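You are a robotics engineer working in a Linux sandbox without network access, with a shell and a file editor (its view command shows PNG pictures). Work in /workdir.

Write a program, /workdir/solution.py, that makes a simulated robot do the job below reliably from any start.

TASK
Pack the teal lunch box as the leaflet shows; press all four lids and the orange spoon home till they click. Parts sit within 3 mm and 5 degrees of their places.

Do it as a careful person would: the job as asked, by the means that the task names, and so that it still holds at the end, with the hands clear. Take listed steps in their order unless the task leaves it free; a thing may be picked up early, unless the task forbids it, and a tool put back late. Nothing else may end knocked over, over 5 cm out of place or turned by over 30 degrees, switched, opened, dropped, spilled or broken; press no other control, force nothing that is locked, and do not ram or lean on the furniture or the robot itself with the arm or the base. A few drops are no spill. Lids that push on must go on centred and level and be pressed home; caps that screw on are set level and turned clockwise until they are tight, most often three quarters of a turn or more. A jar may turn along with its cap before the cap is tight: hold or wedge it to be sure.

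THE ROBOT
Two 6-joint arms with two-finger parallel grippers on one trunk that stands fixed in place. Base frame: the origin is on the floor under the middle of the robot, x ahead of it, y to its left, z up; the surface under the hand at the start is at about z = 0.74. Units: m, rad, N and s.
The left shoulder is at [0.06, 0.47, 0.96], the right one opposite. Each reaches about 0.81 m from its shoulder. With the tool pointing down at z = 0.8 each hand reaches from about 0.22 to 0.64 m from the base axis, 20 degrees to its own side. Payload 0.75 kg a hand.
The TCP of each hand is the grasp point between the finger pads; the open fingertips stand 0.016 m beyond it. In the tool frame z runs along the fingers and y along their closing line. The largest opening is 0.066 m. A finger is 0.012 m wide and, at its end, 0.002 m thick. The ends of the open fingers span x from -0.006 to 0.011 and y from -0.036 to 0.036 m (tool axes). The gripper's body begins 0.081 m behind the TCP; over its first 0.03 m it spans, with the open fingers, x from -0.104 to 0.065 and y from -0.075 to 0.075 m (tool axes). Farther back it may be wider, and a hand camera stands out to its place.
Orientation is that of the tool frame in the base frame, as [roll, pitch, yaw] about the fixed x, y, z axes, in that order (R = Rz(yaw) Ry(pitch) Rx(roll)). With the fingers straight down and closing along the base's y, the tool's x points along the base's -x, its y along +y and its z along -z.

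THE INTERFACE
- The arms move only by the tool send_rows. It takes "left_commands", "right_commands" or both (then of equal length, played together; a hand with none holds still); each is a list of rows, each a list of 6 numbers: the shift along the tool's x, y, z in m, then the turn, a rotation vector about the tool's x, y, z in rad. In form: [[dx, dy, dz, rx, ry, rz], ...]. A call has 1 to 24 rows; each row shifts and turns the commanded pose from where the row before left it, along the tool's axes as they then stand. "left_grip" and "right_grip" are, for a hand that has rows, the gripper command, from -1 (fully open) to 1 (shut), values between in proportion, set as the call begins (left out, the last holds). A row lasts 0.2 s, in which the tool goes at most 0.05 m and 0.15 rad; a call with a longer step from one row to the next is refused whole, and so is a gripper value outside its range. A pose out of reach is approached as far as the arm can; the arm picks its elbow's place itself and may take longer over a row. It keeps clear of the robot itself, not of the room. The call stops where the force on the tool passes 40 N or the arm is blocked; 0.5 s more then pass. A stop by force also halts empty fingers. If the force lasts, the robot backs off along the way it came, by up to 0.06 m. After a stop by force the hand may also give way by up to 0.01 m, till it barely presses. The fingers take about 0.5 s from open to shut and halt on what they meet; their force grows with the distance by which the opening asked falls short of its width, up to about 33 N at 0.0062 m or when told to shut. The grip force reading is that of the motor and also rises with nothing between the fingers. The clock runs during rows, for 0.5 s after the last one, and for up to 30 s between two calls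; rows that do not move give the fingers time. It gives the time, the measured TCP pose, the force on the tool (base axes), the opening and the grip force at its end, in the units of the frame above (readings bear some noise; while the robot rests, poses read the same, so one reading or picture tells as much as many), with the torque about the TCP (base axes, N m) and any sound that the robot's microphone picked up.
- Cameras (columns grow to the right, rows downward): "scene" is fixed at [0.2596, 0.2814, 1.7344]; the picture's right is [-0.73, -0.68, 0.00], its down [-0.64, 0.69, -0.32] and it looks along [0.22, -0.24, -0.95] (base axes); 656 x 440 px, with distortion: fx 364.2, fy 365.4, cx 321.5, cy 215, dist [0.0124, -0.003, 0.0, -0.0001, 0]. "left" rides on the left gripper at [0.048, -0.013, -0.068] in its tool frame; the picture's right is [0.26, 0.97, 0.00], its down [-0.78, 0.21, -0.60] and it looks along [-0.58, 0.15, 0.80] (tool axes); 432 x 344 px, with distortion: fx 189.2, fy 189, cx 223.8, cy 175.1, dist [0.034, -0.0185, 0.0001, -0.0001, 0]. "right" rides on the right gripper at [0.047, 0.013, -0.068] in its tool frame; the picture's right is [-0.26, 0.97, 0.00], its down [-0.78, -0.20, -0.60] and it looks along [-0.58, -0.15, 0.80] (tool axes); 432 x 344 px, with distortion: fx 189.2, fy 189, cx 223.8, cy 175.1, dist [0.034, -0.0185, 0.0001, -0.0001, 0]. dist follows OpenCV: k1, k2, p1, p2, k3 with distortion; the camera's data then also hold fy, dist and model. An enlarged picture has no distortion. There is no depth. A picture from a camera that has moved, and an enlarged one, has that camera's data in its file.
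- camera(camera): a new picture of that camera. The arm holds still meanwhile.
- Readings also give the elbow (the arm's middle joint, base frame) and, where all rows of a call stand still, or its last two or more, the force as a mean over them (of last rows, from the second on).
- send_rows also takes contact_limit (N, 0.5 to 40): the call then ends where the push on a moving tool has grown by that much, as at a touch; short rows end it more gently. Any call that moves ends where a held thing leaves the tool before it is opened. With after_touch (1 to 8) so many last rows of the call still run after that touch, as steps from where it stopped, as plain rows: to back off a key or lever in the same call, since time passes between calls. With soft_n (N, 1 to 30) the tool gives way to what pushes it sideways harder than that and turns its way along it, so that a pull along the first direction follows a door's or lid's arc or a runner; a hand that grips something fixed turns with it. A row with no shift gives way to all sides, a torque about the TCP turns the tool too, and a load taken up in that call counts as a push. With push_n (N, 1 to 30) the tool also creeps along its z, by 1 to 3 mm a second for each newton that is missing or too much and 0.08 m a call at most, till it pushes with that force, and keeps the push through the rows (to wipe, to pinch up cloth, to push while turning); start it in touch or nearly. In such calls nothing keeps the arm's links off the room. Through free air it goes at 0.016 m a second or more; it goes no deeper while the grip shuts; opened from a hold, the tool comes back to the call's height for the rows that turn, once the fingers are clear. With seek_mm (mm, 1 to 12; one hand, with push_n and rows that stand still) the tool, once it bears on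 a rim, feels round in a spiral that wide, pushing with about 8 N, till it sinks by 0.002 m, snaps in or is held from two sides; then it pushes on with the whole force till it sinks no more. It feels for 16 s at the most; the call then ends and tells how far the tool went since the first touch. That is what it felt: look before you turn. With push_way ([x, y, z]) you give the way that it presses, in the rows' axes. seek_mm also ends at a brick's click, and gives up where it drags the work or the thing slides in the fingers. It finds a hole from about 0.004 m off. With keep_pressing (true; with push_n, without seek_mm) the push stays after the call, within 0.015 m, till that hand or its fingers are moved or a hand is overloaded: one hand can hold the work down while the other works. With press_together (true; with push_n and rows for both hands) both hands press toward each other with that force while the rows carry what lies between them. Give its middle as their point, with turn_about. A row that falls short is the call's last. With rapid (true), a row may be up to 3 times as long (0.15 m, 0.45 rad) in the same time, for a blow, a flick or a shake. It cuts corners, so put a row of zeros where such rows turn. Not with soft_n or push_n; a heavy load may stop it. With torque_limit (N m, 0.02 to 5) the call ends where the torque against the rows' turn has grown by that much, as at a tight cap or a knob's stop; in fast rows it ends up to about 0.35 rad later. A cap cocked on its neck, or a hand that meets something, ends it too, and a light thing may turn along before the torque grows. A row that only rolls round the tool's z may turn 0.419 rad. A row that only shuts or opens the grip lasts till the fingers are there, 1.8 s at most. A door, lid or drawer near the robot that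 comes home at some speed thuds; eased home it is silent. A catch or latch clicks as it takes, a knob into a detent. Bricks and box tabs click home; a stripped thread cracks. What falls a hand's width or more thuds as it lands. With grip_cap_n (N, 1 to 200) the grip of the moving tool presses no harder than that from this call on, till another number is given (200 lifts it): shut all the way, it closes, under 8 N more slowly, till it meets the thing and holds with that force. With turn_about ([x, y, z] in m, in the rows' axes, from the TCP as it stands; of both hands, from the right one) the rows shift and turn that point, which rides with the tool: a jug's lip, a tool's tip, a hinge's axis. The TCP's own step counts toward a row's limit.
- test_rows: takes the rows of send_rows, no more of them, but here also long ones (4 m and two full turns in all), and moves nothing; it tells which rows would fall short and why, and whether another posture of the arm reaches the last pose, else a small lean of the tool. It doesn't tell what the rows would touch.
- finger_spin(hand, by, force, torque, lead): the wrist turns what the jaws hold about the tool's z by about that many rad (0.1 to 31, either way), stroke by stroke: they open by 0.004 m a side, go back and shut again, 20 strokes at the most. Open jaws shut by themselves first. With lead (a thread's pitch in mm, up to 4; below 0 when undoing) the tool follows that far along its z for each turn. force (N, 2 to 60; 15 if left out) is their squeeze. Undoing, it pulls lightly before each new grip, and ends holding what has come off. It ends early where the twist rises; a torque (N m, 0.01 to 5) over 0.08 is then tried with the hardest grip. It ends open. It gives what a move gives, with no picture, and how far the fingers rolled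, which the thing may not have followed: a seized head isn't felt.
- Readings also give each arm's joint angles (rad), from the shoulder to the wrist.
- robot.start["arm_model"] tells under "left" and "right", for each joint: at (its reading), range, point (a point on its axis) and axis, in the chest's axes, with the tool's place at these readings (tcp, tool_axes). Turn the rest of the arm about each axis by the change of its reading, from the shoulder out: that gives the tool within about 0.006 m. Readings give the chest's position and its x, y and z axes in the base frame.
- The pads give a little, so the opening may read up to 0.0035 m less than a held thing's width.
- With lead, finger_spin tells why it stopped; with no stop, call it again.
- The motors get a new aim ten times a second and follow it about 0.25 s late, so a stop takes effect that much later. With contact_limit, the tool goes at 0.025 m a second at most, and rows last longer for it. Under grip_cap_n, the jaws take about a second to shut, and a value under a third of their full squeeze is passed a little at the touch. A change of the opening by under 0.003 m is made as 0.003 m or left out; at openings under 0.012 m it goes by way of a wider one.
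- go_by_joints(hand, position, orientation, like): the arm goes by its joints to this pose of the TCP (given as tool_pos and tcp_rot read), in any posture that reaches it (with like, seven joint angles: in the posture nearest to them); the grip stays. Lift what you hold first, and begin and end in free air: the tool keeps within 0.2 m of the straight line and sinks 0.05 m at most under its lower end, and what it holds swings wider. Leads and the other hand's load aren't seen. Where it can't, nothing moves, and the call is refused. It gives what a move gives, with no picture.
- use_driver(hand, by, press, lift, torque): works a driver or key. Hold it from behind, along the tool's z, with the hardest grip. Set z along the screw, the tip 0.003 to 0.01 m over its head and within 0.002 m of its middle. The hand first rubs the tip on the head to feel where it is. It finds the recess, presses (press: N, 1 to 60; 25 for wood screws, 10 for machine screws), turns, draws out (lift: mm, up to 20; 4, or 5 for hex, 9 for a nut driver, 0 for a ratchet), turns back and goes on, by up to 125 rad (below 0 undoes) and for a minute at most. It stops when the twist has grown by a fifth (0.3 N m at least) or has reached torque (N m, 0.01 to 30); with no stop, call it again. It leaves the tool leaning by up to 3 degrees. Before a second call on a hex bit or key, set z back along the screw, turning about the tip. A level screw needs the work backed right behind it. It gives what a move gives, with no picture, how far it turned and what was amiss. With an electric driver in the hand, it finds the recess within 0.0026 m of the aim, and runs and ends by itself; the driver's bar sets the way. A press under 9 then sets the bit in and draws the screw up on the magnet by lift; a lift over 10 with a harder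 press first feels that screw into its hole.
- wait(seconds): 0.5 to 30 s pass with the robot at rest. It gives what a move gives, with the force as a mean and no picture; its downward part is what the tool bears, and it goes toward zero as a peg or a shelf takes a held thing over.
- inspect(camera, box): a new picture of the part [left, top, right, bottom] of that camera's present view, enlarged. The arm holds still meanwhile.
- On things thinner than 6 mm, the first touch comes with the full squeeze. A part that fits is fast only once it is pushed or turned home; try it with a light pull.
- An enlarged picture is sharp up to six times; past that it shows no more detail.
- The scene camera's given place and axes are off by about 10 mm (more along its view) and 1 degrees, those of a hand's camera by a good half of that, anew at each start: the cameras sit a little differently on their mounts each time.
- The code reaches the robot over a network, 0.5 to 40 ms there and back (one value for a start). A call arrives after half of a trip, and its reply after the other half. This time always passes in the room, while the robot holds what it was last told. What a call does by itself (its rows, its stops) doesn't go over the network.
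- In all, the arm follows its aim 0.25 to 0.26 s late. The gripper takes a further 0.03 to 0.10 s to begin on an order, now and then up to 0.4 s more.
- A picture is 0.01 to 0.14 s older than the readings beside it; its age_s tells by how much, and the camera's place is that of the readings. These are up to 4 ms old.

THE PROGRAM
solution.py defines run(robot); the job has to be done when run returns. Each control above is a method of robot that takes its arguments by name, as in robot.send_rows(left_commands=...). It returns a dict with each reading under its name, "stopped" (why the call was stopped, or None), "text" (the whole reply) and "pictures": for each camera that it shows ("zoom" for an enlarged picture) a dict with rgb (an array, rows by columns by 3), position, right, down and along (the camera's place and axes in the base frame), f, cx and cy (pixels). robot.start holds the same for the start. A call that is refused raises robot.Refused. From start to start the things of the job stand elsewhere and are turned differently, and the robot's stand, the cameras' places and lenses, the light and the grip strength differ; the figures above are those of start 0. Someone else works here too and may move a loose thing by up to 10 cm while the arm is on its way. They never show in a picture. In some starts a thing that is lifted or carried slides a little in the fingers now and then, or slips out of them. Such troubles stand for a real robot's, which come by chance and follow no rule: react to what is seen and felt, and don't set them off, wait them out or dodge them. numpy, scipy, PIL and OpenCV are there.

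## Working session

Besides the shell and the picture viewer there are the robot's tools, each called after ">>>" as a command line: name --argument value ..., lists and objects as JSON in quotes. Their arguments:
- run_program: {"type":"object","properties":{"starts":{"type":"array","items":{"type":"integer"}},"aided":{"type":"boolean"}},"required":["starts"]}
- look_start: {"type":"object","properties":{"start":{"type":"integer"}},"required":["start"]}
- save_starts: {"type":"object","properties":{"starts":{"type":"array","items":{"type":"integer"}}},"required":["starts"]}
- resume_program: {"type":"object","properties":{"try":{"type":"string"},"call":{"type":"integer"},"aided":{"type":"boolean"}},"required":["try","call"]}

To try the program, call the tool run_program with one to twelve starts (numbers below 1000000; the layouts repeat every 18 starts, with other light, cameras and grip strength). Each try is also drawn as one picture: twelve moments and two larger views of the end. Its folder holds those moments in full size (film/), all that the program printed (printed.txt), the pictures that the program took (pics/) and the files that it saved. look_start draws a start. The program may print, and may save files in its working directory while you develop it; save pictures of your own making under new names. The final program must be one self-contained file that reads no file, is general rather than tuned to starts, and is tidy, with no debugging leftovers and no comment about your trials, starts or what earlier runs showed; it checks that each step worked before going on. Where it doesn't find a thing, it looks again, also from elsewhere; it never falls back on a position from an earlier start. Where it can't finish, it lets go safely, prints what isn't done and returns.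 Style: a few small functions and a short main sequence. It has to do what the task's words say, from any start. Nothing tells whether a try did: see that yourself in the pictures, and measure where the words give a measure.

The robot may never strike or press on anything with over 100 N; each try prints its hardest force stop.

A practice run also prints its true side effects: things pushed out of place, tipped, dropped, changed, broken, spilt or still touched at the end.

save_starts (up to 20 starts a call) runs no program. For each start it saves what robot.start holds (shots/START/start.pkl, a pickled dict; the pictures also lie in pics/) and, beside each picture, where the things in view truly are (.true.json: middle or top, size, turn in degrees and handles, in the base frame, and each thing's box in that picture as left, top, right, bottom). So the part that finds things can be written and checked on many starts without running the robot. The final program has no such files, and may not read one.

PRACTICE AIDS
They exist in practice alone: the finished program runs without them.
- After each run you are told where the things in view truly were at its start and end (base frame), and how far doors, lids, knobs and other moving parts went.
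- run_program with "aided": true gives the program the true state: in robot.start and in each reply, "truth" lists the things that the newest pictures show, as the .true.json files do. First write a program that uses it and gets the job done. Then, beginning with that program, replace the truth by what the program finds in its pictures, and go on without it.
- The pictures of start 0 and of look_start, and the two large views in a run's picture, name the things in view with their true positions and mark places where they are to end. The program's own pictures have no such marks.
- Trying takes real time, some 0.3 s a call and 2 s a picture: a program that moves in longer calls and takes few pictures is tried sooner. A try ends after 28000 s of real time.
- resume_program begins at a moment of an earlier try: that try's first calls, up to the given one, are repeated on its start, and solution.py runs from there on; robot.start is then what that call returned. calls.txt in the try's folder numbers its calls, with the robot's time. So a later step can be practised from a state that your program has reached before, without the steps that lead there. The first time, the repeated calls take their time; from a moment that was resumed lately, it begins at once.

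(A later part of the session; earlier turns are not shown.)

```bash
cd /workdir; cat src/30_vision.py
```

```text
# ---------------------------------------------------------------- fitting shapes to pictures

HUES = {  # each colour's range, as a stretch in the plane of warmth and greenness
    "green": (0.2 + 0.55j, 0.95 + 0.68j), "red": (0.85 - 0.28j, 2.1 - 0.4j), "yellow": (1.35 + 0.45j, 2.6 + 0.95j),
    "orange": (1.35 + 0.14j, 2.6 + 0.3j), "wood": (0.6 + 0.08j, 1.1 + 0.15j), "foil": (0.02j, 0.3 + 0.05j),
}
FOIL_GRAIN = 2 * MM  # how ragged the edge of crumpled foil looks
DETAIL = "any"  # the colour of faint edges, which are looked for only once the rest fits
CHANCE = np.random.default_rng(0)

Outline = namedtuple("Outline", "body piece points normals grain")


def likeness(rgb, colour):
    """A measure that is higher by one or more on a thing of this colour than beside it."""
    red, green, blue = np.moveaxis(np.log(rgb + 8), -1, 0)
    if colour == "bright":
        return 8 * green
    if colour == "dark":
        return -3 * np.maximum(red, np.maximum(green, blue))
    if colour == "teal":
        return 4.5 * np.minimum(green - red, 0.6)
    if colour == "blue":
        return 5 * np.minimum(blue - green, 0.4)
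    if colour == "cream":
        return 2.5 * red + 5 * np.minimum(red - blue, 0.45)
    start, end = HUES[colour]
    hue = red - blue + 1j * (green - (red + blue) / 2) - start
    return -2 * np.log(np.abs(hue - (hue / (end - start)).real.clip(0, 1) * (end - start)) + 0.15)


class Picture:
    """An undistorted picture and the frame of the camera that took it."""

    def __init__(self, data, camera):
        self.rgb = cv2.GaussianBlur(data["rgb"].astype(np.float32), (0, 0), 0.7)
        self.f, self.centre, self.camera = data["f"], np.array([data["cx"], data["cy"]]), camera
        self.size = np.array(self.rgb.shape[1::-1])
        self.maps = {}

    def project(self, points):
        local = apply(inv(self.camera.pose), points)
        depth = np.maximum(local[..., 2], 5 * MM)
        return local[..., :2] / depth[..., None] * self.f + self.centre, depth

    def contains(self, pixels):
        return ((pixels > 3) & (pixels < self.size - 4)).all(-1)

    def likeness(self, colour, x, y):
        if colour not in self.maps:
            self.maps[colour] = likeness(self.rgb, colour).astype(np.float32).ravel()
        column, row = (np.clip(value + 0.5, 0, size - 1).astype(np.int32) for value, size in zip((x, y), self.size))
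        return self.maps[colour].take(row * self.size[0] + column)


def outline(picture, body, piece, spacing):
    """Points along a piece's outline, in the body's frame, with their outward normals in the picture."""
    place = body.pose
    points = piece.cut(apply(inv(picture.camera.pose) @ place, piece.points)[:, 2] - 25 * MM)
    if len(points) < 3:
        return Outline(body, piece, points[:0], points[:0, :2], 1)
    pixels, depth = picture.project(apply(place, points))
    first = piece.corners(pixels)
    second = np.roll(first, -1)
    steps = pixels[second] - pixels[first]
    lengths = norm(steps, axis=1).clip(1e-9, 3000)
    lengths *= np.sqrt(50 / lengths).clip(0.5, 1)  # a long edge tells little more than a short one
    ends = np.cumsum(lengths)
    along = np.arange(spacing / 2, ends[-1], spacing)
    side = np.searchsorted(ends, along)
    a, b, share = first[side], second[side], 1 - (ends[side] - along) / lengths[side]
    share = (share * depth[a] / (share * depth[a] + (1 - share) * depth[b]))[:, None]
    normals = steps[side][:, ::-1] * (1, -1) / norm(steps[side], axis=1)[:, None]
    grain = max(1, FOIL_GRAIN * picture.f / depth.mean()) if piece.colour == "foil" else 1
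    samples = (1 - share) * points[a] + share * points[b]
    keep = samples[:, 2] > piece.floor
    if piece.colour == "bright":  # a top is brighter than its wall, where that is in sight
        rays = samples - apply(inv(place), picture.camera.pose[:3, 3])
        keep = np.cross(points[b] - points[a], rays)[:, 2] < -0.1 * norm(points[b] - points[a], axis=1) * norm(rays, axis=1)
    return Outline(body, piece, samples[keep], normals[keep], grain)


def trace(picture, bodies, scene, fine=False, spacing=5, crop=True):
    """The outlines of bodies, as far as the scene leaves them in sight."""
    lines = [outline(picture, body, piece, spacing) for body in bodies for piece in body.pieces
             if piece.colour and (fine or piece.colour != DETAIL)]
    world = np.vstack([np.zeros((0, 3))] + [apply(line.body.pose, line.points) for line in lines])
    seen = picture.contains(picture.project(world)[0]) | (not crop)
    owners = np.array([id(line.body) for line in lines for _ in line.points])
    for body in scene:
        back = inv(body.pose)
        eye, local = apply(back, picture.camera.pose[:3, 3]), apply(back, world)
        for piece in body.pieces:
            if piece.planes is not None:
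                seen[seen] = ~piece.hides(eye, local[seen], owners[seen] != id(body))
    keeps = np.split(seen, np.cumsum([len(line.points) for line in lines]))
    return [line._replace(points=line.points[keep], normals=line.normals[keep]) for line, keep in zip(lines, keeps) if keep.any()]


def contrast(picture, lines, shifts, margin, count):
    """For each shift of the lines, the share of about count of their points that lie within margin of a fitting edge."""
    back = inv(picture.camera.pose)
    every = max(1, sum(len(line.points) for line in lines) // count)
    total, used, first = np.zeros(len(shifts)), 0, 0
    for line in lines:
        points, normals = line.points[first::every], line.normals[first::every].astype(np.float32)
        first = (first - len(line.points)) % every
        local = apply(back @ line.body.pose, points).astype(np.float32)
        x, y, z = (a[:, None] + b for a, b in zip((shifts @ back[:3, :3].T).astype(np.float32).T, local.T))
        scale = np.float32(picture.f) / np.maximum(z, 0.02)
        x, y = x * scale + np.float32(picture.centre[0]), y * scale + np.float32(picture.centre[1])
        dx, dy = normals.T * np.float32(margin * line.grain)
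        inside, outside = (picture.likeness(line.piece.colour, x + k * dx, y + k * dy) for k in (-1, 1))
        total, used = total + np.clip(inside - outside, -0.3, 1).sum(1), used + len(points)
    return total / max(used, 1)


def best_shifts(sights, shifts, margin, usual=np.inf):
    """The shifts that lay lines best on pictures, with their scores, best first. A sight is a picture, lines and a sign."""
    def score(width, count):
        sizes = [np.sqrt(sum(len(line.points) for line in lines)) for _, lines, _ in sights]
        return sum(size * contrast(picture, lines, sign * shifts, width, count + 2 * len(lines))
                   for size, (picture, lines, sign) in zip(sizes, sights)) / max(sum(sizes), 1) - 0.03 * (norm(shifts, axis=1) / usual) ** 2
    shifts = shifts[np.argsort(-score(margin, 12))[:60 + len(shifts) // 30]]
    scores = (score(margin, 130) + 0.3 * score(margin / 2, 130)) / 1.3
    order = np.argsort(-scores)
    return shifts[order], scores[order]


def find_edges(picture, line, reach):
    """For each point of a line, how many pixels outside it the three likeliest edges lie, and how clear they are (0 to 1)."""
    pixels, normals = picture.project(apply(line.body.pose, line.points))[0], line.normals * line.grain
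    steps = np.arange(-reach - 3.5, reach + 3.6, 0.5)
    ray = pixels[:, None] + steps[:, None] * normals[:, None]
    profile = sum(cv2.remap(picture.rgb, (ray + aside * normals[:, None, ::-1] * (1, -1)).astype(np.float32), None,
                            cv2.INTER_LINEAR, borderMode=cv2.BORDER_REPLICATE) for aside in (-1.5, 0, 1.5)) / 3
    slope = norm(profile[:, 8:-4] - profile[:, 4:-8], axis=2) / (profile[:, 6:-6].max(2) + 40)
    fall = np.ones_like(slope)
    if line.piece.colour != DETAIL:
        like = likeness(profile, line.piece.colour)
        fall = np.clip(like[:, 2:-10] - like[:, 10:-2], 0, 1)
        if line.piece.colour == "foil":
            slope = np.maximum(like[:, 4:-8] - like[:, 8:-4], 0) / 6
    low, top, high, fall = slope[:, :-2], slope[:, 1:-1], slope[:, 2:], fall[:, 1:-1]
    clarity = np.minimum(top / 0.1, 1) * np.clip(2 * fall - 0.3, 0, 1)
    clarity *= (top >= low) & (top > high) & (clarity > 0.3)
    shifts = steps[7:-7] + 0.25 * np.clip((high - low) / np.maximum(2 * top - low - high, 1e-6), -1, 1)
    best = np.argsort(-clarity * np.sqrt(top) * np.exp(-0.5 * (steps[7:-7] / reach) ** 2))[:, :3]
    return np.take_along_axis(shifts, best, 1), np.take_along_axis(clarity, best, 1)


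def sensitivity(picture, line):
    """By how many pixels a line's points move outward as they shift and turn about the origin."""
    world, normals = apply(line.body.pose, line.points), line.normals / line.grain
    pixels, depth = picture.project(world)
    slope = np.c_[normals * picture.f, -((pixels - picture.centre) * normals).sum(1)] / depth[:, None]
    slope = slope @ picture.camera.pose[:3, :3].T
    return np.c_[slope, np.cross(world, slope)]


def lever(frame):
    """The shift and turn about the origin that a small step of a frame amounts to."""
    axes = frame.parent.pose[:3, :3] if frame.parent else np.eye(3)
    return np.block([[axes, np.cross(frame.pose[:3, 3], axes, axis=0)], [np.zeros((3, 3)), axes]])


@dataclass
class Match:
    """How an outline agrees with pictures: the hits among the count of its main points, and a merit that includes details."""
    hits: int = 0
    count: int = 0
    merit: float = 0

    def __add__(self, other):
        return Match(self.hits + other.hits, self.count + other.count, self.merit + other.merit)

    @property
    def share(self):
        return self.hits / (self.count + 4)


def total(matches, bodies):
    return sum((matches[body] for body in bodies if body in matches), Match())


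class Guess:
    """Frames that may be moved, each with how far off its present pose may be. Steps count in these spreads."""

    def __init__(self, spreads):
        self.frames, self.spreads = list(spreads), np.array(list(spreads.values()))
        self.poses = self.present()

    def offsets(self):
        steps = [offset(first, frame.local) for first, frame in zip(self.poses, self.frames)]
        return (steps / np.maximum(self.spreads, 1e-9) * (self.spreads > 0)).ravel()

    def slopes(self, sights):
        """By how many pixels the points of lines in pictures move outward with each step."""
        levers = [lever(frame) * spreads for frame, spreads in zip(self.frames, self.spreads)]
        return np.vstack([sensitivity(picture, line) @ np.hstack([
            ((frame in line.body.chain()) - (frame in picture.camera.chain())) * matrix
            for frame, matrix in zip(self.frames, levers)]) for picture, line in sights])

    def move(self, steps):
        for frame, step in zip(self.frames, steps.reshape(-1, 6) * self.spreads):
            frame.local = moved(frame.local, step)

    def present(self):
        return [frame.local for frame in self.frames]

    def restore(self, poses):
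        for frame, local in zip(self.frames, poses):
            frame.local = local

    def undo(self):
        self.restore(self.poses)


def surprise(offsets):
    """How many points on edges it takes to make such offsets believable. Large ones do happen, as when a thing slips."""
    return 8 * np.log1p(offsets ** 2 / 4).sum(-1)


def settle(slopes, edges, clarity, offsets, trials, scales):
    """Draws each trial step toward the edges that are near it. Gives the best one, and its stiffness."""
    for scale in scales:
        misses = edges - (trials @ slopes.T)[..., None]
        weights = clarity / (1 + (misses / scale) ** 2) ** 2 / max(1, scale) ** 2
        weights *= weights == weights.max(-1, keepdims=True)
        springs = 1.5 / (1 + (offsets + trials) ** 2 / 4)
        stiffness = (slopes.T * weights.sum(-1)[:, None]) @ slopes + springs[:, None] * np.eye(len(offsets))
        pull = (weights * misses).sum(-1) @ slopes - springs * (offsets + trials)
        trials = trials + np.linalg.solve(stiffness, pull[..., None])[..., 0]
    gains = (clarity / (1 + (edges - (trials @ slopes.T)[..., None]) ** 2)).max(-1).sum(-1)
    best = (gains - surprise(offsets + trials)).argmax()
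    return trials[best], stiffness[best]


def search(slopes, edges, clarity, offsets, scales, leaps):
    """The step that lays most points on edges. In a leap, points that lie on none are tried on those around them."""
    step, stiffness = settle(slopes, edges, clarity, offsets, np.zeros((1, len(offsets))), scales)
    for _ in range(leaps):
        misses = edges - (slopes @ step)[:, None]
        ways = np.linalg.solve(stiffness, slopes.T).T
        play = (ways * slopes).sum(1, keepdims=True) + 0.001
        odds = np.cumsum(clarity * np.sqrt(play.clip(max=4)) * ((np.abs(misses) < 1.3) * clarity == 0).all(1, keepdims=True))
        rows, which = np.unravel_index(np.searchsorted(odds, odds[-1] * CHANCE.random(24)), edges.shape)
        ways = ways[rows] / play[rows] * misses[rows, which, None]
        step, stiffness = settle(slopes, edges, clarity, offsets, step + np.vstack([0 * step, ways]), (3, 2, 1.4, 1))
    return step


def fit(pictures, bodies, scene, guess, rounds=((6, 0), (4, 0), (2, 0), (2, 0))):
    """Moves the frames of a guess till the bodies fit the pictures, and tells how well each body then matches.

    Each round has a reach in pixels and a number of leaps.
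    """
    matches = {body: Match() for body in bodies}
    for reach, leaps in rounds:
        sights = [(picture, line) for picture in pictures for line in trace(picture, bodies, scene, fine=reach <= 10)]
        if not sights:
            return matches
        edges, clarity = map(np.vstack, zip(*(find_edges(*sight, reach) for sight in sights)))
        slopes, offsets = guess.slopes(sights), guess.offsets()
        step, used = -offsets, slopes.any(0)
        step[used] = search(slopes[:, used], edges, clarity, offsets[used], min(reach, 8) * np.array([0.6, 0.4, 0.3]), leaps)
        guess.move(step)
    hits = ((np.abs(edges - (slopes @ step)[:, None]) < 1.3) & (clarity > 0)).any(1)
    for (_, line), good in zip(sights, np.split(hits, np.cumsum([len(line.points) for _, line in sights]))):
        main = line.piece.colour != DETAIL
        matches[line.body] += Match(main * good.sum(), main * len(good), good.sum() - 0.5 * (~good).sum())
    return matches
```

```bash
cd /workdir; cat src/40_arm.py src/50_bench.py
```

```text
# ---------------------------------------------------------------- arms and hands

FAST, GENTLE, SLOW = 0.2, 0.06, 0.025  # m/s
TIP = np.array([3.8, 0, 16]) * MM  # the point between the fingertips
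WIDE_OPEN = 65.9 * MM
ARM_JOINTS = np.array([1, 1, 1, 0, 0, 0])
WRIST_BAND = 0.009  # the wrist moves in jerks of about this size


class Arm:
    """Kinematics of one arm, and moves that allow for the sag and the friction of its joints. Poses are as read."""

    STIFFNESS = np.array([43, 230, 180, 12, 60, 10])

    def __init__(self, robot, side):
        self.robot, self.side, self.sign = robot, side, 1 if side == "right" else -1
        model = robot.start["arm_model"][side]
        shoulder, elbow, wrist = np.array(model["point"])[[1, 3, 5]]
        self.shoulder = shoulder + robot.start["chest position"]
        self.upper, self.fore, self.length = norm(elbow - shoulder), norm(wrist - elbow), norm(model["tcp"] - wrist)
        self.bend = np.arctan2(norm((elbow - shoulder)[:2]), (elbow - shoulder)[2]) - model["at"][1]
        self.limits = np.delete(model["range"], 2, axis=0).T
        self.lead = np.array([[-5, -23, -5, -5, -13, -5], [5, 4, 19, 5, -2, 5]]) * 1e-3  # of a falling and a rising joint's aim
        self.clicks = 0
        self.note(robot.start)
        self.command = self.read

    def note(self, reply):
        """Takes the joint angles from both kinds of reading."""
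        joints = np.delete(reply[self.side + "_joint angles"], 2)
        tool = pose(reply[self.side + "_tool_pos"], Rotation.from_euler("xyz", reply[self.side + "_tcp_rot"]).as_matrix())
        weights = np.repeat([3, 0.6], 3)
        slopes = self.jacobian(joints) * weights[:, None]
        self.q = joints + np.linalg.solve(slopes.T @ slopes + np.eye(6), slopes.T @ (weights * offset(self.forward(joints), tool)))
        self.read, self.width = self.forward(self.q), reply[self.side + "_grip_width"]

    def forward(self, q):
        base = about_z(self.sign * q[0])
        upper, fore = base @ about_y(q[1] + self.bend), base @ about_y(q[1] + q[2])
        tool = fore @ about_z(self.sign * q[3]) @ about_y(q[4]) @ about_z(self.sign * q[5])
        return pose(self.shoulder + self.upper * upper[:, 2] + self.fore * fore[:, 2] + self.length * tool[:, 2], tool)

    def jacobian(self, q, spot=(0, 0, 0)):
        """How a spot on the tool shifts and turns with each joint."""
        here, *near = (self.forward(q + step) @ pose(spot) for step in 1e-5 * np.eye(7, 6, -1))
        return np.array([offset(here, there) for there in near]).T / 1e-5

    def solve(self, tool):
        """Joint angles for a tool pose, with the arm stretched toward it if it is too far."""
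        to_wrist = tool[:3, 3] - self.length * tool[:3, 2] - self.shoulder
        heading, distance = np.arctan2(to_wrist[1], to_wrist[0]), norm(to_wrist)
        slope = np.arctan2(norm(to_wrist[:2]), to_wrist[2])
        upper, fore = (np.arccos(min((a * a + distance ** 2 - b * b) / (2 * a * distance), 1))
                       for a, b in ((self.upper, self.fore), (self.fore, self.upper)))
        m = (about_z(heading) @ about_y(slope + fore)).T @ tool[:3, :3]
        return np.array([self.sign * heading, slope - upper - self.bend, upper + fore + self.bend,
                         self.sign * np.arctan2(m[1, 2], m[0, 2]), np.arccos(min(m[2, 2], 1)),
                         self.sign * np.arctan2(m[2, 1], -m[2, 0])])

    def slack(self, q):
        """How far the joints stay from their ends, from a stretched arm and from a straight wrist."""
        return min((q - self.limits[0]).min(), (self.limits[1] - q).min(), (q[2] - self.bend - 0.12) / 2, q[4] - 0.15)

    def nearest(self, tool):
        """Joint angles for a tool pose that is drawn toward the shoulder as far as it is out of reach."""
        inward = (self.shoulder - tool[:3, 3]) * (1, 1, 0)
        for share in np.arange(0, 0.3, 0.002):
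            q = self.solve(pose(share * inward) @ tool)
            if q[1] < self.limits[1, 1] - 0.015 and q[2] > self.bend + 0.14:
                break
        return q

    def way(self, start, goal, speed):
        """Joint angles, row by row, for a straight way on which the tool turns about the vertical as its wrist allows."""
        shift, change = goal[:3, 3] - start[:3, 3], goal[:3, :3] @ start[:3, :3].T
        short = yaw_of(change)
        tilt, ways = Rotation.from_matrix(about_z(-short) @ change).as_rotvec(), []
        for spin in (short, short - np.copysign(2 * np.pi, short))[:1 + (abs(short) > 0.05)]:
            count = int(max(norm(shift), 0.3 * (abs(spin) + norm(tilt))) / (0.2 * speed)) + 1
            steps = np.r_[0.5, np.ones(count - 1), 0.5] if speed > SLOW else np.ones(count)
            ways.append([self.nearest(pose(start[:3, 3] + s * shift, about_z(s * spin) @ turn(s * tilt) @ start[:3, :3]))
                         for s in np.cumsum(steps) / count])
        return min(ways, key=lambda way: np.abs(np.diff([self.solve(start)] + way, axis=0)).sum())

    def send(self, aims, **options):
        """Commands these joint angles, row by row."""
        rows = []
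        for aim in aims:
            step = offset(self.command, self.forward(np.clip(aim, self.limits[0] + 0.004, self.limits[1] - 0.004)))
            parts = int(max(norm(step[:3]) / 0.049, norm(step[3:]) / 0.148)) + 1
            for _ in range(parts):
                rows.append((step.reshape(2, 3) @ self.command[:3, :3] / parts).ravel().tolist())
                self.command = moved(self.command, step / parts)
        for first in range(0, len(rows), 24):
            reply = self.robot.send_rows(**{self.side + "_commands": rows[first:first + 24]}, **options)
            self.note(reply)
            self.clicks += any(sound in str(reply.get("heard")) for sound in ("snap", "click"))
            if reply["stopped"]:
                self.command = self.read
                raise Trouble(f"the {self.side} arm was stopped: {reply['stopped']}")

    def aims(self, way):
        """Aims that lead each joint along a way by what it needs when it turns in that sense; and the last senses."""
        aims, last, sense = [self.solve(self.command)], self.q, np.zeros(6)
        for q in way:
            step = (q - last) * (np.abs(q - last) > 0.001)
            last, sense = last + step, np.where(step != 0, np.sign(step), sense)
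            aims.append(np.where(sense != 0, q + np.where(sense > 0, self.lead[1], self.lead[0]), aims[-1]))
        return aims[1:], sense

    def steady(self, way, spot, wrist, band):
        """The way of a spot on the tool, with a wrist that keeps its angles while they are within band of the right ones."""
        slopes, steadied = self.jacobian(way[-1], spot)[:3], []
        for q in way:
            wrist = np.clip(wrist, q[3:] - band, q[3:] + band)
            steadied.append(np.r_[q[:3] + np.linalg.solve(slopes[:, :3], slopes[:, 3:] @ (q[3:] - wrist)), wrist])
        return np.array(steadied)

    def swoop(self, top, goal, spot):
        """Comes down from top to goal with a still wrist, and learns the leads of the other joints from how it ends."""
        descent = [self.nearest(top)] + self.way(top, goal, SLOW)
        for _ in range(3):
            wrong = np.abs(descent[-1] - self.q)[3:] > WRIST_BAND
            if wrong.any() or norm(offset(self.read, top)[:2]) > 4 * MM:
                way = self.way(self.read, top, GENTLE)
                way.append(self.steady(descent[:1], spot, np.where(wrong, descent[-1][3:], self.q[3:]), np.inf)[0])
                self.follow(np.vstack([self.steady(way[:-1], spot, self.q[3:], 0.06), way[-1]]), learn=np.r_[0, 0, 0, wrong])
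        ascent, descent = (self.steady(way, spot, self.q[3:], np.inf) for way in (self.way(self.read, top, GENTLE), descent))
        way = np.vstack([ascent, descent[[0, 0, 0]], descent])
        if abs(descent[-1, 0] - self.q[0]) < 0.0006:
            way[:, 0] = self.q[0]
        else:
            way[len(ascent):, 0] = descent[-1, 0]
            way[len(ascent):len(ascent) + 3, 0] -= (0.014, 0.014, 0.007)
        self.follow(way, learn=ARM_JOINTS)

    def follow(self, way, learn=0):
        """Goes along a way. The joints to learn adapt their leads to how they end."""
        aims, sense = self.aims(way)
        self.send(aims + aims[-1:])
        self.lead += 0.7 * learn * np.clip(way[-1] - self.q, -0.012, 0.012) * np.array([sense < 0, sense > 0])

    def relax(self):
        """Takes all strain off the tool where it stands."""
        self.send([self.q + self.lead.mean(0)] * 2)

    def press(self, force, spot):
        """Presses down with a spot on the tool, harder and harder, till something clicks or gives way."""
        lag = -self.jacobian(self.q, spot)[2] / self.STIFFNESS
        start, clicks, height = self.q + self.lead.mean(0), self.clicks, apply(self.read, spot)[2]
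        try:
            for newtons in np.arange(4, force + 1, 4):
                self.send([start + (newtons - 2) * lag, start + newtons * lag])
                if self.clicks > clicks or apply(self.read, spot)[2] < height - 18 * MM:
                    break
        except Trouble:
            pass  # the robot's own limit on force has ended the push
        self.relax()


class Hand(Arm):
    """An arm with its gripper and camera. Poses are those of the map: the bias is what the readings lack."""

    OPENINGS = (0, 4, 15.8, 33.1, 50, 65.9), (1, 0.9, 0.5, 0, -0.5, -1)

    def __init__(self, robot, side):
        self.memories, self.tool = [(np.eye(4), np.zeros(6), 1.0)], Frame(np.eye(4))  # readings with their bias and its doubt
        self.fingers, self.palm = [Body("finger", finger_shape(way)) for way in (1, -1)], Body("palm", palm_shape())
        self.parts = self.fingers + [self.palm]
        self.edges = [np.vstack([piece.edges(spacing) for piece in part.pieces])
                      for part, spacing in zip(self.parts, (4 * MM, 4 * MM, 12 * MM))]
        for part in self.parts:
            part.parent = self.tool
        super().__init__(robot, side)
        self.lens = robot.start["pictures"][side]
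        axes = Rotation.from_matrix(np.transpose([self.lens[key] for key in ("right", "down", "along")])).as_matrix()
        self.camera = Frame(inv(self.read) @ pose(self.lens["position"], axes), self.tool)
        self.mount_known, self.load = False, None

    def note(self, reply):
        super().note(reply)
        self.bias, self.doubt = self.recall(self.read)
        self.tool.local = moved(self.read, self.bias)
        for finger, way in zip(self.fingers, (1, -1)):
            finger.local = pose((0, way * self.width / 2, 0))

    def recall(self, tool):
        """The bias that was seen nearest to a tool pose, and the doubt in it."""
        readings, biases, doubts = map(np.array, zip(*self.memories))
        doubts += 4 * norm((readings - tool)[:, :3, 3], axis=1) + 0.5 * norm((readings - tool)[:, :3, :3], axis=(1, 2))
        return biases[doubts.argmin()], min(doubts.min(), 1)

    def spread(self):
        """How far off the tool's pose may be."""
        return spread(8, 8, 8, 1.8, 1.8, 1.8) * (0.12 + self.doubt)

    def trust(self, doubt):
        """Takes the tool's fitted pose as true, with some doubt left. What was seen before counts for less."""
        self.bias, self.doubt = offset(self.read, self.tool.local), doubt
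        self.memories = [(read, bias, max(old, 0.4, doubt) + 0.002) for read, bias, old in self.memories] + [(self.read, self.bias, doubt)]

    def reading(self, tool):
        return moved(tool, -self.recall(moved(tool, -self.bias))[0])

    def hull(self, width=None):
        """Points all over the gripper and its load, in the tool's axes."""
        half = (0, (self.width if width is None else width) / 2, 0)
        parts = [self.edges[0] + half, self.edges[1] - half, self.edges[2]]
        if self.load and width is None:
            parts += [apply(self.load.local, piece.edges(4 * MM)) for piece in self.load.pieces if piece.planes is not None]
        return np.vstack(parts)

    def strain(self, tools):
        """What it costs to take each of these tool poses: little, unless the arm is stretched or the wrist wound up."""
        out = (tools[..., :3, 3] - self.length * tools[..., :3, 2] - self.bias[:3] - self.shoulder)[..., :2]
        distance = norm(out, axis=-1)
        roll = (out * tools[..., :2, 0]).sum(-1) / distance / norm(tools[..., :2, 0], axis=-1)
        return (np.maximum(distance - 0.535, 0) / 0.025) ** 2 + 0.3 * (1 + roll) + 40 * ((distance > 0.59) | (roll > 0.85))

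    def route(self, goals, speed):
        stops = [self.read] + [self.reading(goal) for goal in goals]
        return [self.way(start, goal, speed) for start, goal in zip(stops, stops[1:])]

    def go(self, *goals, speed=GENTLE):
        self.follow(sum(self.route(goals, speed), []))

    def approach(self, top, goal, spot, play):
        """Comes down on goal the same slow way again and again, till a spot on the tool ends within play of its place."""
        for _ in range(4):
            self.swoop(self.reading(top), self.reading(goal), spot)
            if self.miss(goal, spot) < play:
                break

    def miss(self, goal, spot):
        """How far a spot on the tool lies from where it would with the tool at goal. Height counts for less."""
        return norm((apply(self.tool.pose, spot) - apply(goal, spot)) * (1, 1, 0.3))

    def lower(self, spot, *goals):
        """Brings a spot on the tool down through the goals in short stages. Tells whether nothing held it up."""
        stages = [stage for way in self.route(goals, SLOW) for stage in np.array_split(way, (len(way) + 1) // 2)]
        way = self.steady(np.vstack(stages), spot, self.q[3:], 1.5 * WRIST_BAND)
        way[:, 0] = np.where(np.maximum.accumulate(np.abs(way[:, 0] - self.q[0])) < 0.002, self.q[0], way[:, 0])
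        aims, trim = self.aims(way)[0], np.zeros(6)
        for stage in stages:
            self.send([aims.pop(0) + trim for _ in stage])
            miss = apply(self.forward(stage[-1]), spot) - apply(self.read, spot)
            if miss[2] < -5 * MM:
                return False
            trim[:3] += 0.6 * np.linalg.solve(self.jacobian(self.q, spot)[:3, :3], miss)
        return True

    def creep(self, goal, spot, play):
        """Corrects in small steps where a spot on the tool has come to."""
        for _ in range(3):
            if norm(apply(self.tool.pose, spot) - apply(goal, spot)) > play:
                self.follow(self.steady(self.route([goal], SLOW)[0], spot, self.q[3:], 2 * WRIST_BAND), learn=ARM_JOINTS)

    def holds(self, width):
        return max(width - 5 * MM, 0.9 * MM) < self.width < width + 4 * MM

    def grip(self, width, squeeze=200):
        order = float(np.interp(width / MM, *self.OPENINGS))
        self.send([self.solve(self.command)] * (3 if squeeze > 8 else 9), grip_cap_n=squeeze, **{self.side + "_grip": order})

    def picture(self, points=None):
        """A picture of the whole view, or of the part of it that shows these points."""
        whole = Picture(self.lens, self.camera)
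        size, middle = whole.size, whole.size / 2
        if points is not None:
            pixels = np.clip(whole.project(points)[0], 0, size)
            size = size * np.clip(((np.ptp(pixels, axis=0) + 10 + 24 * self.doubt) / size).max(), 0.25, 1)
            middle = np.clip((pixels.min(0) + pixels.max(0)) / 2, size / 2, whole.size - size / 2)
        box = np.round(np.r_[middle - size / 2, middle + size / 2]).astype(int).tolist()
        return Picture(self.robot.inspect(camera=self.side, box=box)["pictures"]["zoom"], self.camera)

    def view(self, spot, distance, elevation, aside=0):
        """The tool pose from which the camera sees spot clear of the fingers, drawn toward the shoulder if need be."""
        x, y, _ = spot - self.shoulder
        eye = spot - distance * about_z(np.arctan2(y, x) + aside * DEG) @ about_y(elevation * DEG)[:, 0]
        for _ in range(30):
            x, y, z = spot - eye
            rotation = about_z(np.arctan2(y, x)) @ about_y(np.pi / 2 + np.arctan2(-z, np.hypot(x, y)) + 17 * DEG)
            tool = pose(eye - rotation @ self.camera.local[:3, 3], rotation)
            if self.slack(self.solve(self.reading(tool))) > 0.15:
                break
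            eye = eye + 0.04 * (self.shoulder + (0.2, 0, 0.15) - eye)
        return tool

    def find_mount(self):
        """Finds from the empty fingers how the camera sits on the gripper."""
        picture = self.picture()
        guess, lines = Guess({self.camera: spread(5, 5, 5, 0.4, 0.4, 0.4)}), trace(picture, self.fingers, self.parts, spacing=2)
        shifts, _ = best_shifts([(picture, lines, 1)], grid([15 * MM] * 3, 1.2 * MM), 3)
        self.camera.local = pose(-shifts[0] @ self.tool.pose[:3, :3]) @ self.camera.local
        self.mount_known = min(match.share for match in fit([picture], self.fingers, self.parts, guess).values()) > 0.55
        if not self.mount_known:
            guess.undo()


# ---------------------------------------------------------------- the map

PACKED, STANDING = spread(1, 1, 0, 0, 0, 0.5), spread(2.5, 2.5, 0, 0, 0, 1)
ASTRAY, ROUGH = spread(4, 4, 0, 0, 0, 3), spread(8, 8, 0, 0, 0, 5)
HELD, RELEASED = spread(1.5, 0.7, 1.5, 1, 2, 1), spread(2, 2, 2, 2, 2, 3)


class Relief:
    """How high the bodies, each widened by margin, stand around a spot."""

    CELL, SIZE = 0.5 * MM, 1500

    def __init__(self, bodies, middle, margin):
        self.corner, self.heights = middle[:2] - self.CELL * self.SIZE / 2, np.full((self.SIZE, self.SIZE), TABLE, np.float32)
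        slices = []
        for points in (apply(body.pose, piece.points) for body in bodies for piece in body.pieces if piece.planes is not None):
            slices += [points[points[:, 2] > level - 0.6 * MM] for level in np.unique(points[:, 2].round(3))]
        for points in sorted(slices, key=lambda points: points[:, 2].min()):
            hull = cv2.convexHull(self.cells(points))
            cv2.fillConvexPoly(self.heights, hull, float(points[:, 2].min()))
            cv2.polylines(self.heights, [hull], True, float(points[:, 2].min()), max(1, round(2 * margin / self.CELL)))

    def cells(self, points):
        return np.round((points[..., :2] - self.corner) / self.CELL).astype(np.int32)

    def at(self, points):
        cells = self.cells(points).clip(0, self.SIZE - 1)
        return self.heights[cells[..., 1], cells[..., 0]]

    def depth(self, poses, points):
        """For each pose, how far it would have to rise for all its points to be free."""
        world = apply_each(poses, points)
        return (self.at(world) - world[..., 2]).max(-1)


class Bench:
    """The two hands, and the map of the things that they have found."""

    def __init__(self, robot):
        self.hands = self.left, self.right = Hand(robot, "left"), Hand(robot, "right")
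        self.box = Body("teal lunch box", box_shape(), ends=2)
        self.kit = [self.box]

    def add(self, *details, **more):
        self.kit.append(Body(*details, **more))
        return self.kit[-1]

    def other(self, hand):
        return self.left if hand is self.right else self.right

    def things(self):
        return [thing for thing in self.kit if all(frame.found for frame in thing.chain())]

    def family(self, thing):
        """A thing and all that it carries."""
        return [other for other in self.kit if thing in other.chain()]

    def standing(self, but=None):
        """The things that no hand holds, without one of them and what it carries."""
        return [thing for thing in self.things() if not {but, self.left.tool, self.right.tool} & set(thing.chain())]

    def scene(self):
        return self.things() + self.left.parts + self.right.parts

    def align(self, hand, pictures, marks):
        """Shifts a tool's pose to where its picture of the marks, and the other hand's picture of its load, roughly fit."""
        own, other = pictures[hand], pictures.get(self.other(hand))
        sights = [(own, trace(own, marks, self.scene()), -1)]
        if other and hand.load:
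            sights.append((other, trace(other, [hand.load], self.scene()), 1))
        depths = [own.project(apply(line.body.pose, line.points))[1] for _, lines, _ in sights for line in lines]
        if depths:
            depth, (shift, tilt) = np.median(np.concatenate(depths)), 2.4 * hand.spread()[[0, 3]]
            across, step = np.hypot(shift, tilt * depth), 3 * depth / own.f
            shifts = grid((across, across, shift), (step, step, 0.02 * depth)) @ hand.camera.pose[:3, :3].T
            hand.tool.local = pose(best_shifts(sights, shifts, 3, across / 2.4)[0][0]) @ hand.tool.local

    def nudge(self, thing, picture):
        """Shifts a standing thing by up to a finger's width, to where it roughly fits a picture."""
        lines = trace(picture, self.family(thing), self.scene())
        if lines:
            step = max(1.5 * picture.project(thing.pose[:3, 3])[1] / picture.f, 0.8 * MM)
            shift = best_shifts([(picture, lines, 1)], grid((12 * MM, 12 * MM, 0), step), 2.5, 7 * MM)[0][0]
            thing.local = inv(thing.pose @ inv(thing.local)) @ pose(shift) @ thing.pose

    def adjust(self, pictures, focus=None, loose=()):
        """Fits the map and the hands to pictures, given by hand. The loose things come with the doubt in their poses."""
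        things, hands = self.things(), sorted(pictures, key=lambda hand: hand.load is not None)
        marks = [thing for thing in self.standing() if not focus or focus.chain()[-1] in thing.chain()]
        loose = {**{hand.load: HELD for hand in hands if hand.load}, **({focus: ASTRAY} if focus else {}), **dict(loose)}
        guess = Guess({**{thing: PACKED if thing.parent else STANDING for thing in things}, **loose,
                       **{hand.tool: hand.spread() for hand in hands}})
        bodies, results = things + [finger for hand in hands[1:] for finger in hand.fingers], []
        for twist in (0, 1.3, -1.3):
            guess.undo()
            for hand in hands:
                hand.tool.local = moved(hand.tool.local, twist * hand.spread() * np.r_[0, 0, 0, hand.tool.pose[:3, 2]])
                self.align(hand, pictures, marks)
                if focus and hand is hands[0] and twist >= 0:
                    self.nudge(focus, pictures[hand])
            matches = fit(pictures.values(), bodies, self.scene(), guess, ((24, 3), (10, 2), (5, 1), (2, 0)))
            whole = total(matches, {*marks, *loose})
            results.append((total(matches, things).merit - 1.5 * surprise(guess.offsets()), whole, matches, guess.present()))
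            if whole.share > 0.8:
                break
        _, whole, matches, poses = max(results, key=lambda result: result[0])
        if whole.hits < 10 + 0.35 * whole.count:
            guess.undo()
            return {thing: Match() for thing in things}
        guess.restore(poses)
        for thing, before in zip(things, guess.poses):
            match = total(matches, self.family(thing))
            if match.share < (0.25 if thing in loose else 0.6 + 3 / (match.count + 1)):
                thing.local = before
        for hand in hands:
            hand.trust(np.clip(2.4 - 3.3 * whole.share, 0, 0.6))
        return matches

    def vacant(self, thing, spots):
        """Those of the spots where nothing else stands, at the height of what is there."""
        spots = np.c_[spots[:, :2], Relief(self.standing(but=thing), spots.mean(0), 5 * MM).at(spots)]
        return spots[spots[:, 2] < TABLE + 6 * MM]

    def candidates(self, thing, picture, middle, reach):
        """The few poses, upright and within reach of middle, in which a thing's outline lies best on a picture."""
        step = max(2.5 * MM, 2.2 * picture.project(middle)[1] / picture.f)
        spots = self.vacant(thing, middle[:2] + grid((reach, reach), step))
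        spots, family = spots[picture.contains(picture.project(spots)[0])], self.family(thing)
        trials, chosen, before = [], [], thing.local
        for yaw in np.arange(0, thing.period / thing.ends, 1.5 * step / thing.radius) if len(spots) else ():
            thing.local = flat(*middle, yaw)
            lines = trace(picture, [body for body in family if body is thing or body.radius > 0.1], family, spacing=3, crop=False)
            shifts, scores = best_shifts([(picture, lines, 1)], spots - middle, 2.5)
            trials += [(score, flat(*(middle + shift), yaw)) for shift, score in zip(shifts[:60], scores)]
        thing.local = before
        for score, place in sorted(trials, key=lambda trial: -trial[0])[:400]:
            if score > 0.2 and len(chosen) < 4 and all(norm((place - other)[:3, 3]) > 12 * MM for other in chosen):
                chosen.append(place)
        return [place @ at(yaw=180 * end) for place in chosen for end in range(thing.ends)]

    def choose(self, thing, pictures, places, doubt=ROUGH, least=0.55, lead=0):
        """Puts a thing into the map at that one of the places where it fits pictures best; the first has a lead.

        Gives the number of that place, from 1, or 0 if the thing has less than the least share of hits at all of them.
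        """
        results, family, before = [], self.family(thing), (thing.local, thing.found)
        thing.found = True
        for number, thing.local in enumerate(places, 1):
            guess = Guess({thing: doubt, **{hand.tool: hand.spread() for hand in pictures}})
            match = total(fit(pictures.values(), family, self.scene(), guess), family)
            if match.share > least:
                results.append((match.merit + lead * (number == 1), number, guess.present()))
            guess.undo()
        if not results:
            thing.local, thing.found = before
            return 0
        _, number, poses = max(results, key=lambda result: result[0])
        guess.restore(poses)
        return number

    def has_slid(self, hand, pictures):
        """Tells whether a load has slid or swung between the fingers, and if so follows it in the map."""
        thing, before, axes, trials = hand.load, hand.load.local, hand.tool.pose[:3, :3], []
        shifts = grid((21 * MM, 0, 21 * MM), 1.5 * MM) @ axes.T
        for swing in range(-24, 25, 6):
            thing.local = pose(TIP) @ at(tilt=swing) @ pose(-TIP) @ before
            sights = [(picture, trace(picture, [thing], self.scene()), 1) for picture in pictures.values()]
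            best, scores = best_shifts(sights, shifts, 2.5, 20 * MM)
            trials.append((scores[0] - abs(swing) / 400, pose(best[0] @ axes) @ thing.local))
        thing.local, trials = before, sorted(trials, key=lambda trial: -trial[0])
        return self.choose(thing, pictures, [before] + [place for _, place in trials[:3]], HELD, 0.4, lead=12) > 1
```

```bash
cd /workdir; cat src/60_plan.py src/80_jobs.py
```

```text
# ---------------------------------------------------------------- choosing grips, and a stand for the box

UNFIT = 40  # a plan that costs this much can't be carried out


class Grips:
    """Ways to hold a thing: tool poses in its frame, and their costs. Each spot is x, y, z, yaw and a cost."""

    def __init__(self, width, spots, leans=(0, 12, 24, 35), rolls=((0, 0),)):
        tools, costs = [], []
        for (x, y, z, yaw, cost), lean, (roll, extra) in product(spots, leans, rolls):
            rotation = about_z(yaw * DEG) @ about_x(roll * DEG) @ about_y(np.pi - lean * DEG)
            tools.append(pose(np.array([x, y, z + 4.8 * np.sin(lean * DEG)]) * MM - rotation @ TIP, rotation))
            costs.append(cost + extra + (lean / 28) ** 2)
        self.width, self.tools, self.costs = width * MM, np.array(tools), np.array(costs)
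        self.wide, self.loose = min(max(width + 11, 20) * MM, WIDE_OPEN), max(width + 3, 13) * MM

    def around(self, thing, place):
        """The tool poses on a thing at this place, by grip and by the thing's symmetries."""
        return place @ thing.symmetries @ self.tools[:, None]


@dataclass(eq=False)
class Job:
    """One part to pack. Its seat is a pose on its host; the gates are poses on the way in, from the seat."""
    thing: Body
    hand: Hand
    host: Body
    seat: np.ndarray
    grips: Grips
    gates: tuple
    play: float = 1.2 * MM  # how closely the first gate has to be met
    drop: float = 1 * MM  # from how high above its seat it may be let go
    squeeze: float = 200
    stroke: float = 0  # how far it has to be pressed till it clicks
    push: float = 0  # how hard it is pressed while it is still held
    soft: bool = False  # whether nothing guides it to its seat
    origin: tuple = None  # what it was taken from, and its pose on that
    clicked: bool = False

    @property
    def place(self):
        return self.host.pose @ self.seat

    def misfit(self):
        """How far the thing is from its seat: sideways, upward and in its tilt."""
        thing, relative = self.thing, inv(self.place) @ self.thing.pose
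        x, y, z = apply(relative, thing.middle) - thing.middle
        twist = abs(wrap(yaw_of(relative), thing.period)) * thing.radius * (thing.period > np.pi / 2)
        return np.hypot(np.hypot(x, y), 0.7 * twist), z, np.arccos(min(relative[2, 2], 1))

    def seated(self):
        aside, height, tilt = self.misfit()
        return aside < 2.4 * MM and height < self.stroke + 4 * MM and tilt < 6 * DEG

    def done(self):
        return self.clicked if self.stroke else self.thing.parent is self.host and self.seated()


def crowding(bodies, tools, hull, drop):
    """What it costs that the gripper comes close to bodies, and how far above these tool poses it has to stay."""
    middle = tools[..., :3, 3].reshape(-1, 3).mean(0)
    rise, near = (Relief(bodies, middle, margin).depth(tools, hull).clip(0) for margin in (0.7 * MM, 3.5 * MM))
    return 2 * (rise / drop) ** 2 + UNFIT * (rise > drop) + np.minimum((near - rise) / (8 * MM), 2), rise


def pick_costs(bench, job):
    tools, packed = job.grips.around(job.thing, job.thing.pose), bench.box in job.thing.chain()
    hull = job.hand.hull(job.grips.loose if packed else job.grips.wide)
    cost, rise = crowding(bench.standing(but=job.thing), tools, hull, job.drop if packed else 1.5 * MM)
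    return cost + job.hand.strain(tools) + job.grips.costs[:, None], rise


def place_costs(bench, job, tools):
    return crowding(bench.standing(but=job.thing), tools, job.hand.hull(job.grips.loose), job.drop)


def choose_grip(bench, job):
    """The grip that serves best both to take a thing and to put it in, with the thing's frame turned to suit."""
    taking, rises = pick_costs(bench, job)
    tools = job.grips.around(job.thing, job.place)
    totals = taking + (place_costs(bench, job, tools)[0] + job.hand.strain(tools)).min(1, keepdims=True)
    grip, symmetry = np.unravel_index(totals.argmin(), totals.shape)
    if totals.min() >= UNFIT:
        raise Trouble("no grip reaches both the thing and its place")
    job.thing.local = job.thing.local @ job.thing.symmetries[symmetry]
    return raised(job.grips.tools[grip], rises[grip, symmetry])


def choose_seat(bench, job):
    """Which way round a held thing goes in best, and how far above its seat the fingers have to let go."""
    tools = job.place @ job.thing.symmetries @ inv(job.thing.local)
    cost, rise = place_costs(bench, job, tools)
    cost = cost + job.hand.strain(tools)
    best = cost.argmin()
    if cost[best] >= UNFIT:
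        raise Trouble("its place can't be reached as it is held")
    return job.thing.symmetries[best], min(rise[best], job.drop)


def rehearse(bench, jobs):
    """Packs the box in thought. Gives for each job its tool poses in the box's frame, and their costs apart from the reach."""
    before, options = [(job.thing.local, job.thing.parent) for job in jobs], []
    for job in jobs:
        tools = job.grips.around(job.thing, job.place)
        costs = pick_costs(bench, job)[0].min(1, keepdims=True) + place_costs(bench, job, tools)[0]
        options.append((inv(bench.box.pose) @ tools[costs < UNFIT], costs[costs < UNFIT]))
        job.thing.local, job.thing.parent = job.seat, job.host
    for job, (local, parent) in zip(jobs, before):
        job.thing.local, job.thing.parent = local, parent
    return options


def free_stands(bench):
    """The poses to which the box can be slid in a straight way, its present one first."""
    box, relief = bench.box, Relief(bench.standing(but=bench.box), bench.box.pose[:3, 3], 7 * MM)
    steps = grid((0.22, 0.09, 90 * DEG), (0.012, 0.008, 6 * DEG))
    steps, rim = steps[steps[:, 0] < 0.03], Piece(block((-113, 113), (-78, 78), (2, 3))).edges(20 * MM)
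    for share in (1, 0.8, 0.6, 0.4, 0.2):
        stands = np.tile(box.pose, (len(steps), 1, 1))
        stands[:, :2, 3] += share * steps[:, :2]
        stands[:, :3, :3] = Rotation.from_euler("z", share * steps[:, 2:]).as_matrix() @ box.pose[:3, :3]
        steps = steps[relief.depth(stands, rim * (0.93 + 0.07 * share, 0.93 + 0.07 * share, 1)) < 0]
    return np.array([moved(box.pose, np.array([x, y, 0, 0, 0, yaw])) for x, y, yaw in [(0, 0, 0), *steps]])


def choose_stand(bench, jobs):
    """A better stand for the box, with the hand and the grip to slide it there; None if it stands well enough."""
    box, stands = bench.box, free_stands(bench)
    totals = np.zeros(len(stands))
    for job, (tools, costs) in zip(jobs, rehearse(bench, jobs)):
        best = np.min([np.full(len(stands), UNFIT)] + [cost + job.hand.strain(stands @ tool) for tool, cost in zip(tools, costs)], 0)
        totals += best if job is jobs[0] else 0.5 * np.minimum(best, 15)
    tools, slides = box.pose @ WALL_GRIPS.tools, []
    costs = WALL_GRIPS.costs + crowding(bench.standing(but=box) + bench.family(box)[1:], tools, bench.left.hull(0.016), 2 * MM)[0]
    for hand in bench.hands:
        ways = costs + hand.strain(tools) + hand.strain(stands[:, None] @ WALL_GRIPS.tools)
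        effort = 3 + ways.min(1) + np.abs([yaw_of(stand @ inv(box.pose)) for stand in stands])
        best = (totals + effort).argmin()
        slides.append((totals[best] + effort[best], effort[best], hand, WALL_GRIPS.tools[ways[best].argmin()], stands[best]))
    total, effort, *slide = min(slides, key=lambda entry: entry[0])
    return slide if total < totals[0] and effort < UNFIT else None


WALL_GRIPS = Grips(3, [(x, y, 48, yaw, 0) for x in (-75, -35, 75) for y in (-77.5, 77.5) for yaw in (0, 180)]
                   + [(x, y, 48, yaw, 0) for x in (-112.5, 112.5) for y in (-40, 48) for yaw in (90, 270)])


# ---------------------------------------------------------------- the leaflet

def list_jobs(bench):
    """The parts in the leaflet's order, with their places in the box. Its y leads to the side with the three rings."""
    box, left, right = bench.box, bench.left, bench.right
    rolls = ((0, 0), (5, 1), (-5, 1), (10, 5), (-10, 5))

    def along(z, *spots):
        return [(x, 0, z, yaw, cost) for x, cost in spots for yaw in (0, 180)]

    def divider(name, shape, seat, spots, gates, **symmetry):
        grips = Grips(3, along(30, *spots), (0, 12, 24, 35, 43), rolls)
        return Job(bench.add(name, shape, **symmetry), right, box, seat, grips, gates, play=0.7 * MM, drop=15 * MM)

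    jobs = [divider("long divider", divider_shape(221, (3, 9, 35, 41)), at(0, 12.5, 4.3), ((-20, 0), (-55, 0.8), (65, 1)),
                    (at(-2.5, 0, 62, tilt=2.5), at(-2.5, 0, 54, tilt=2.5), at(1.5, 0, 54, tilt=2.5), at(1.5, 0, 45, tilt=2), at(z=36)), ends=2)]
    jobs += [divider("short divider", divider_shape(86), at(x, -32.5, 4.3, 90), ((0, 0), (16, 0.5), (-16, 0.5), (30, 1.5), (-30, 1.5)),
                     (at(2, 0, 56), at(2, 0, 50), at(-1, 0, 50), at(z=40)), period=180) for x in (6, 38)]
    pots = {colour: bench.add(f"{colour} {filling} pot", pot_shape(colour), 15)
            for colour, filling in (("green", "guacamole"), ("red", "salsa"), ("yellow", "queso"))}
    jobs += [Job(pot, left, box, at(x, 45, 4.3), Grips(48.5, [(0, 0, 25, 0, 0)]), (at(z=12),), drop=4 * MM)
             for pot, x in zip(pots.values(), (-70, 0, 70))]
    jobs += [Job(bench.add(f"{colour} pot lid", pot_lid_shape(colour), 15), left, pot, at(z=32), Grips(57, [(0, 0, 2.5, 0, 0)]),
                 (at(z=11),), play=0.8 * MM, stroke=4 * MM, push=8) for colour, pot in pots.items()]
    roll = Grips(36, [(x, 0, 15, 0, abs(x) / 30) for x in (-15, 0, 15)], rolls=[(a, abs(a) / 20) for a in range(-24, 25, 8)])
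    jobs += [Job(bench.add("foil burrito", burrito_shape(), 180), left, box, at(-53.2, y, 4.3), roll,
                 (at(0, inward, 56), at(0, inward, 28)), drop=18 * MM, squeeze=5, soft=True) for y, inward in ((-54.3, 7), (-10.8, -3))]
    jobs += [Job(bench.add("blue ice pack", ice_shape(), 180), left, box, at(22, -32.5, 4.3, 90), Grips(20, [(0, 0, 37, 0, 0)]),
                 (at(z=50),), drop=10 * MM, soft=True),
             Job(bench.add("mandarin", mandarin_shape(), 15), left, box, at(75.2, -32.5, 4.3), Grips(50, [(0, 0, 14, 0, 0)]),
                 (at(z=56),), drop=10 * MM, squeeze=6, soft=True)]
    lid = bench.add("lunch box lid", box_lid_shape(), ends=2)
    return jobs + [Job(lid, right, box, at(z=52), Grips(16, along(12, (0, 0), (15, 1), (-15, 1)), rolls=rolls[:3]),
                       (at(z=9),), play=0.6 * MM, stroke=3 * MM, push=32),
                   Job(bench.add("orange spoon", spoon_shape()), right, lid, at(20.5, -50, 9),
                       Grips(12, along(1.5, (-20, 0), (-10, 0.5), (-30, 0.5)), rolls=rolls[:3]), (at(z=13),), play=0.7 * MM, stroke=9 * MM, push=32)]


def survey(bench, jobs):
    """Finds the box, the board and the tray, and the parts on these."""
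    for hand in bench.hands:
        hand.find_mount()
    for hand, name, width, colour in ((bench.left, "board", 228, "wood"), (bench.right, "tray", 268, "dark")):
        if bench.box.found:
            watch(bench, bench.other(hand))
        tray, parts = bench.add(name, tray_shape(width, colour), 180), [job.thing for job in jobs if job.hand is hand]
        if not any(seek(bench, hand, [tray, bench.box], np.array([0.47, -hand.sign * y, TABLE]), 0.3) for y in (0.15, 0.35, 0)):
            raise Trouble(f"the box or the {name} is not to be found")
        tray.local = max((tray.local @ turned for turned in tray.symmetries), key=lambda place: place[0, 1])
        surroundings = bench.add("surroundings", surroundings_shape(width, -hand.sign))
        surroundings.parent, surroundings.found = tray, True
        holders = {"long divider": [tray.pose @ at(0, 85, 4, yaw) for yaw in (0, 180)],
                   "short divider": [tray.pose @ at(x, 142, 4) for x in (60, -60)]}
        if not any(seek(bench, hand, parts, tray.pose[:3, 3], reach, holders) for reach in (0.18, 0.3)):
            raise Trouble("not found: " + ", ".join(part.name for part in parts if not part.found))
        for part in parts:
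            part.attach(tray)
```

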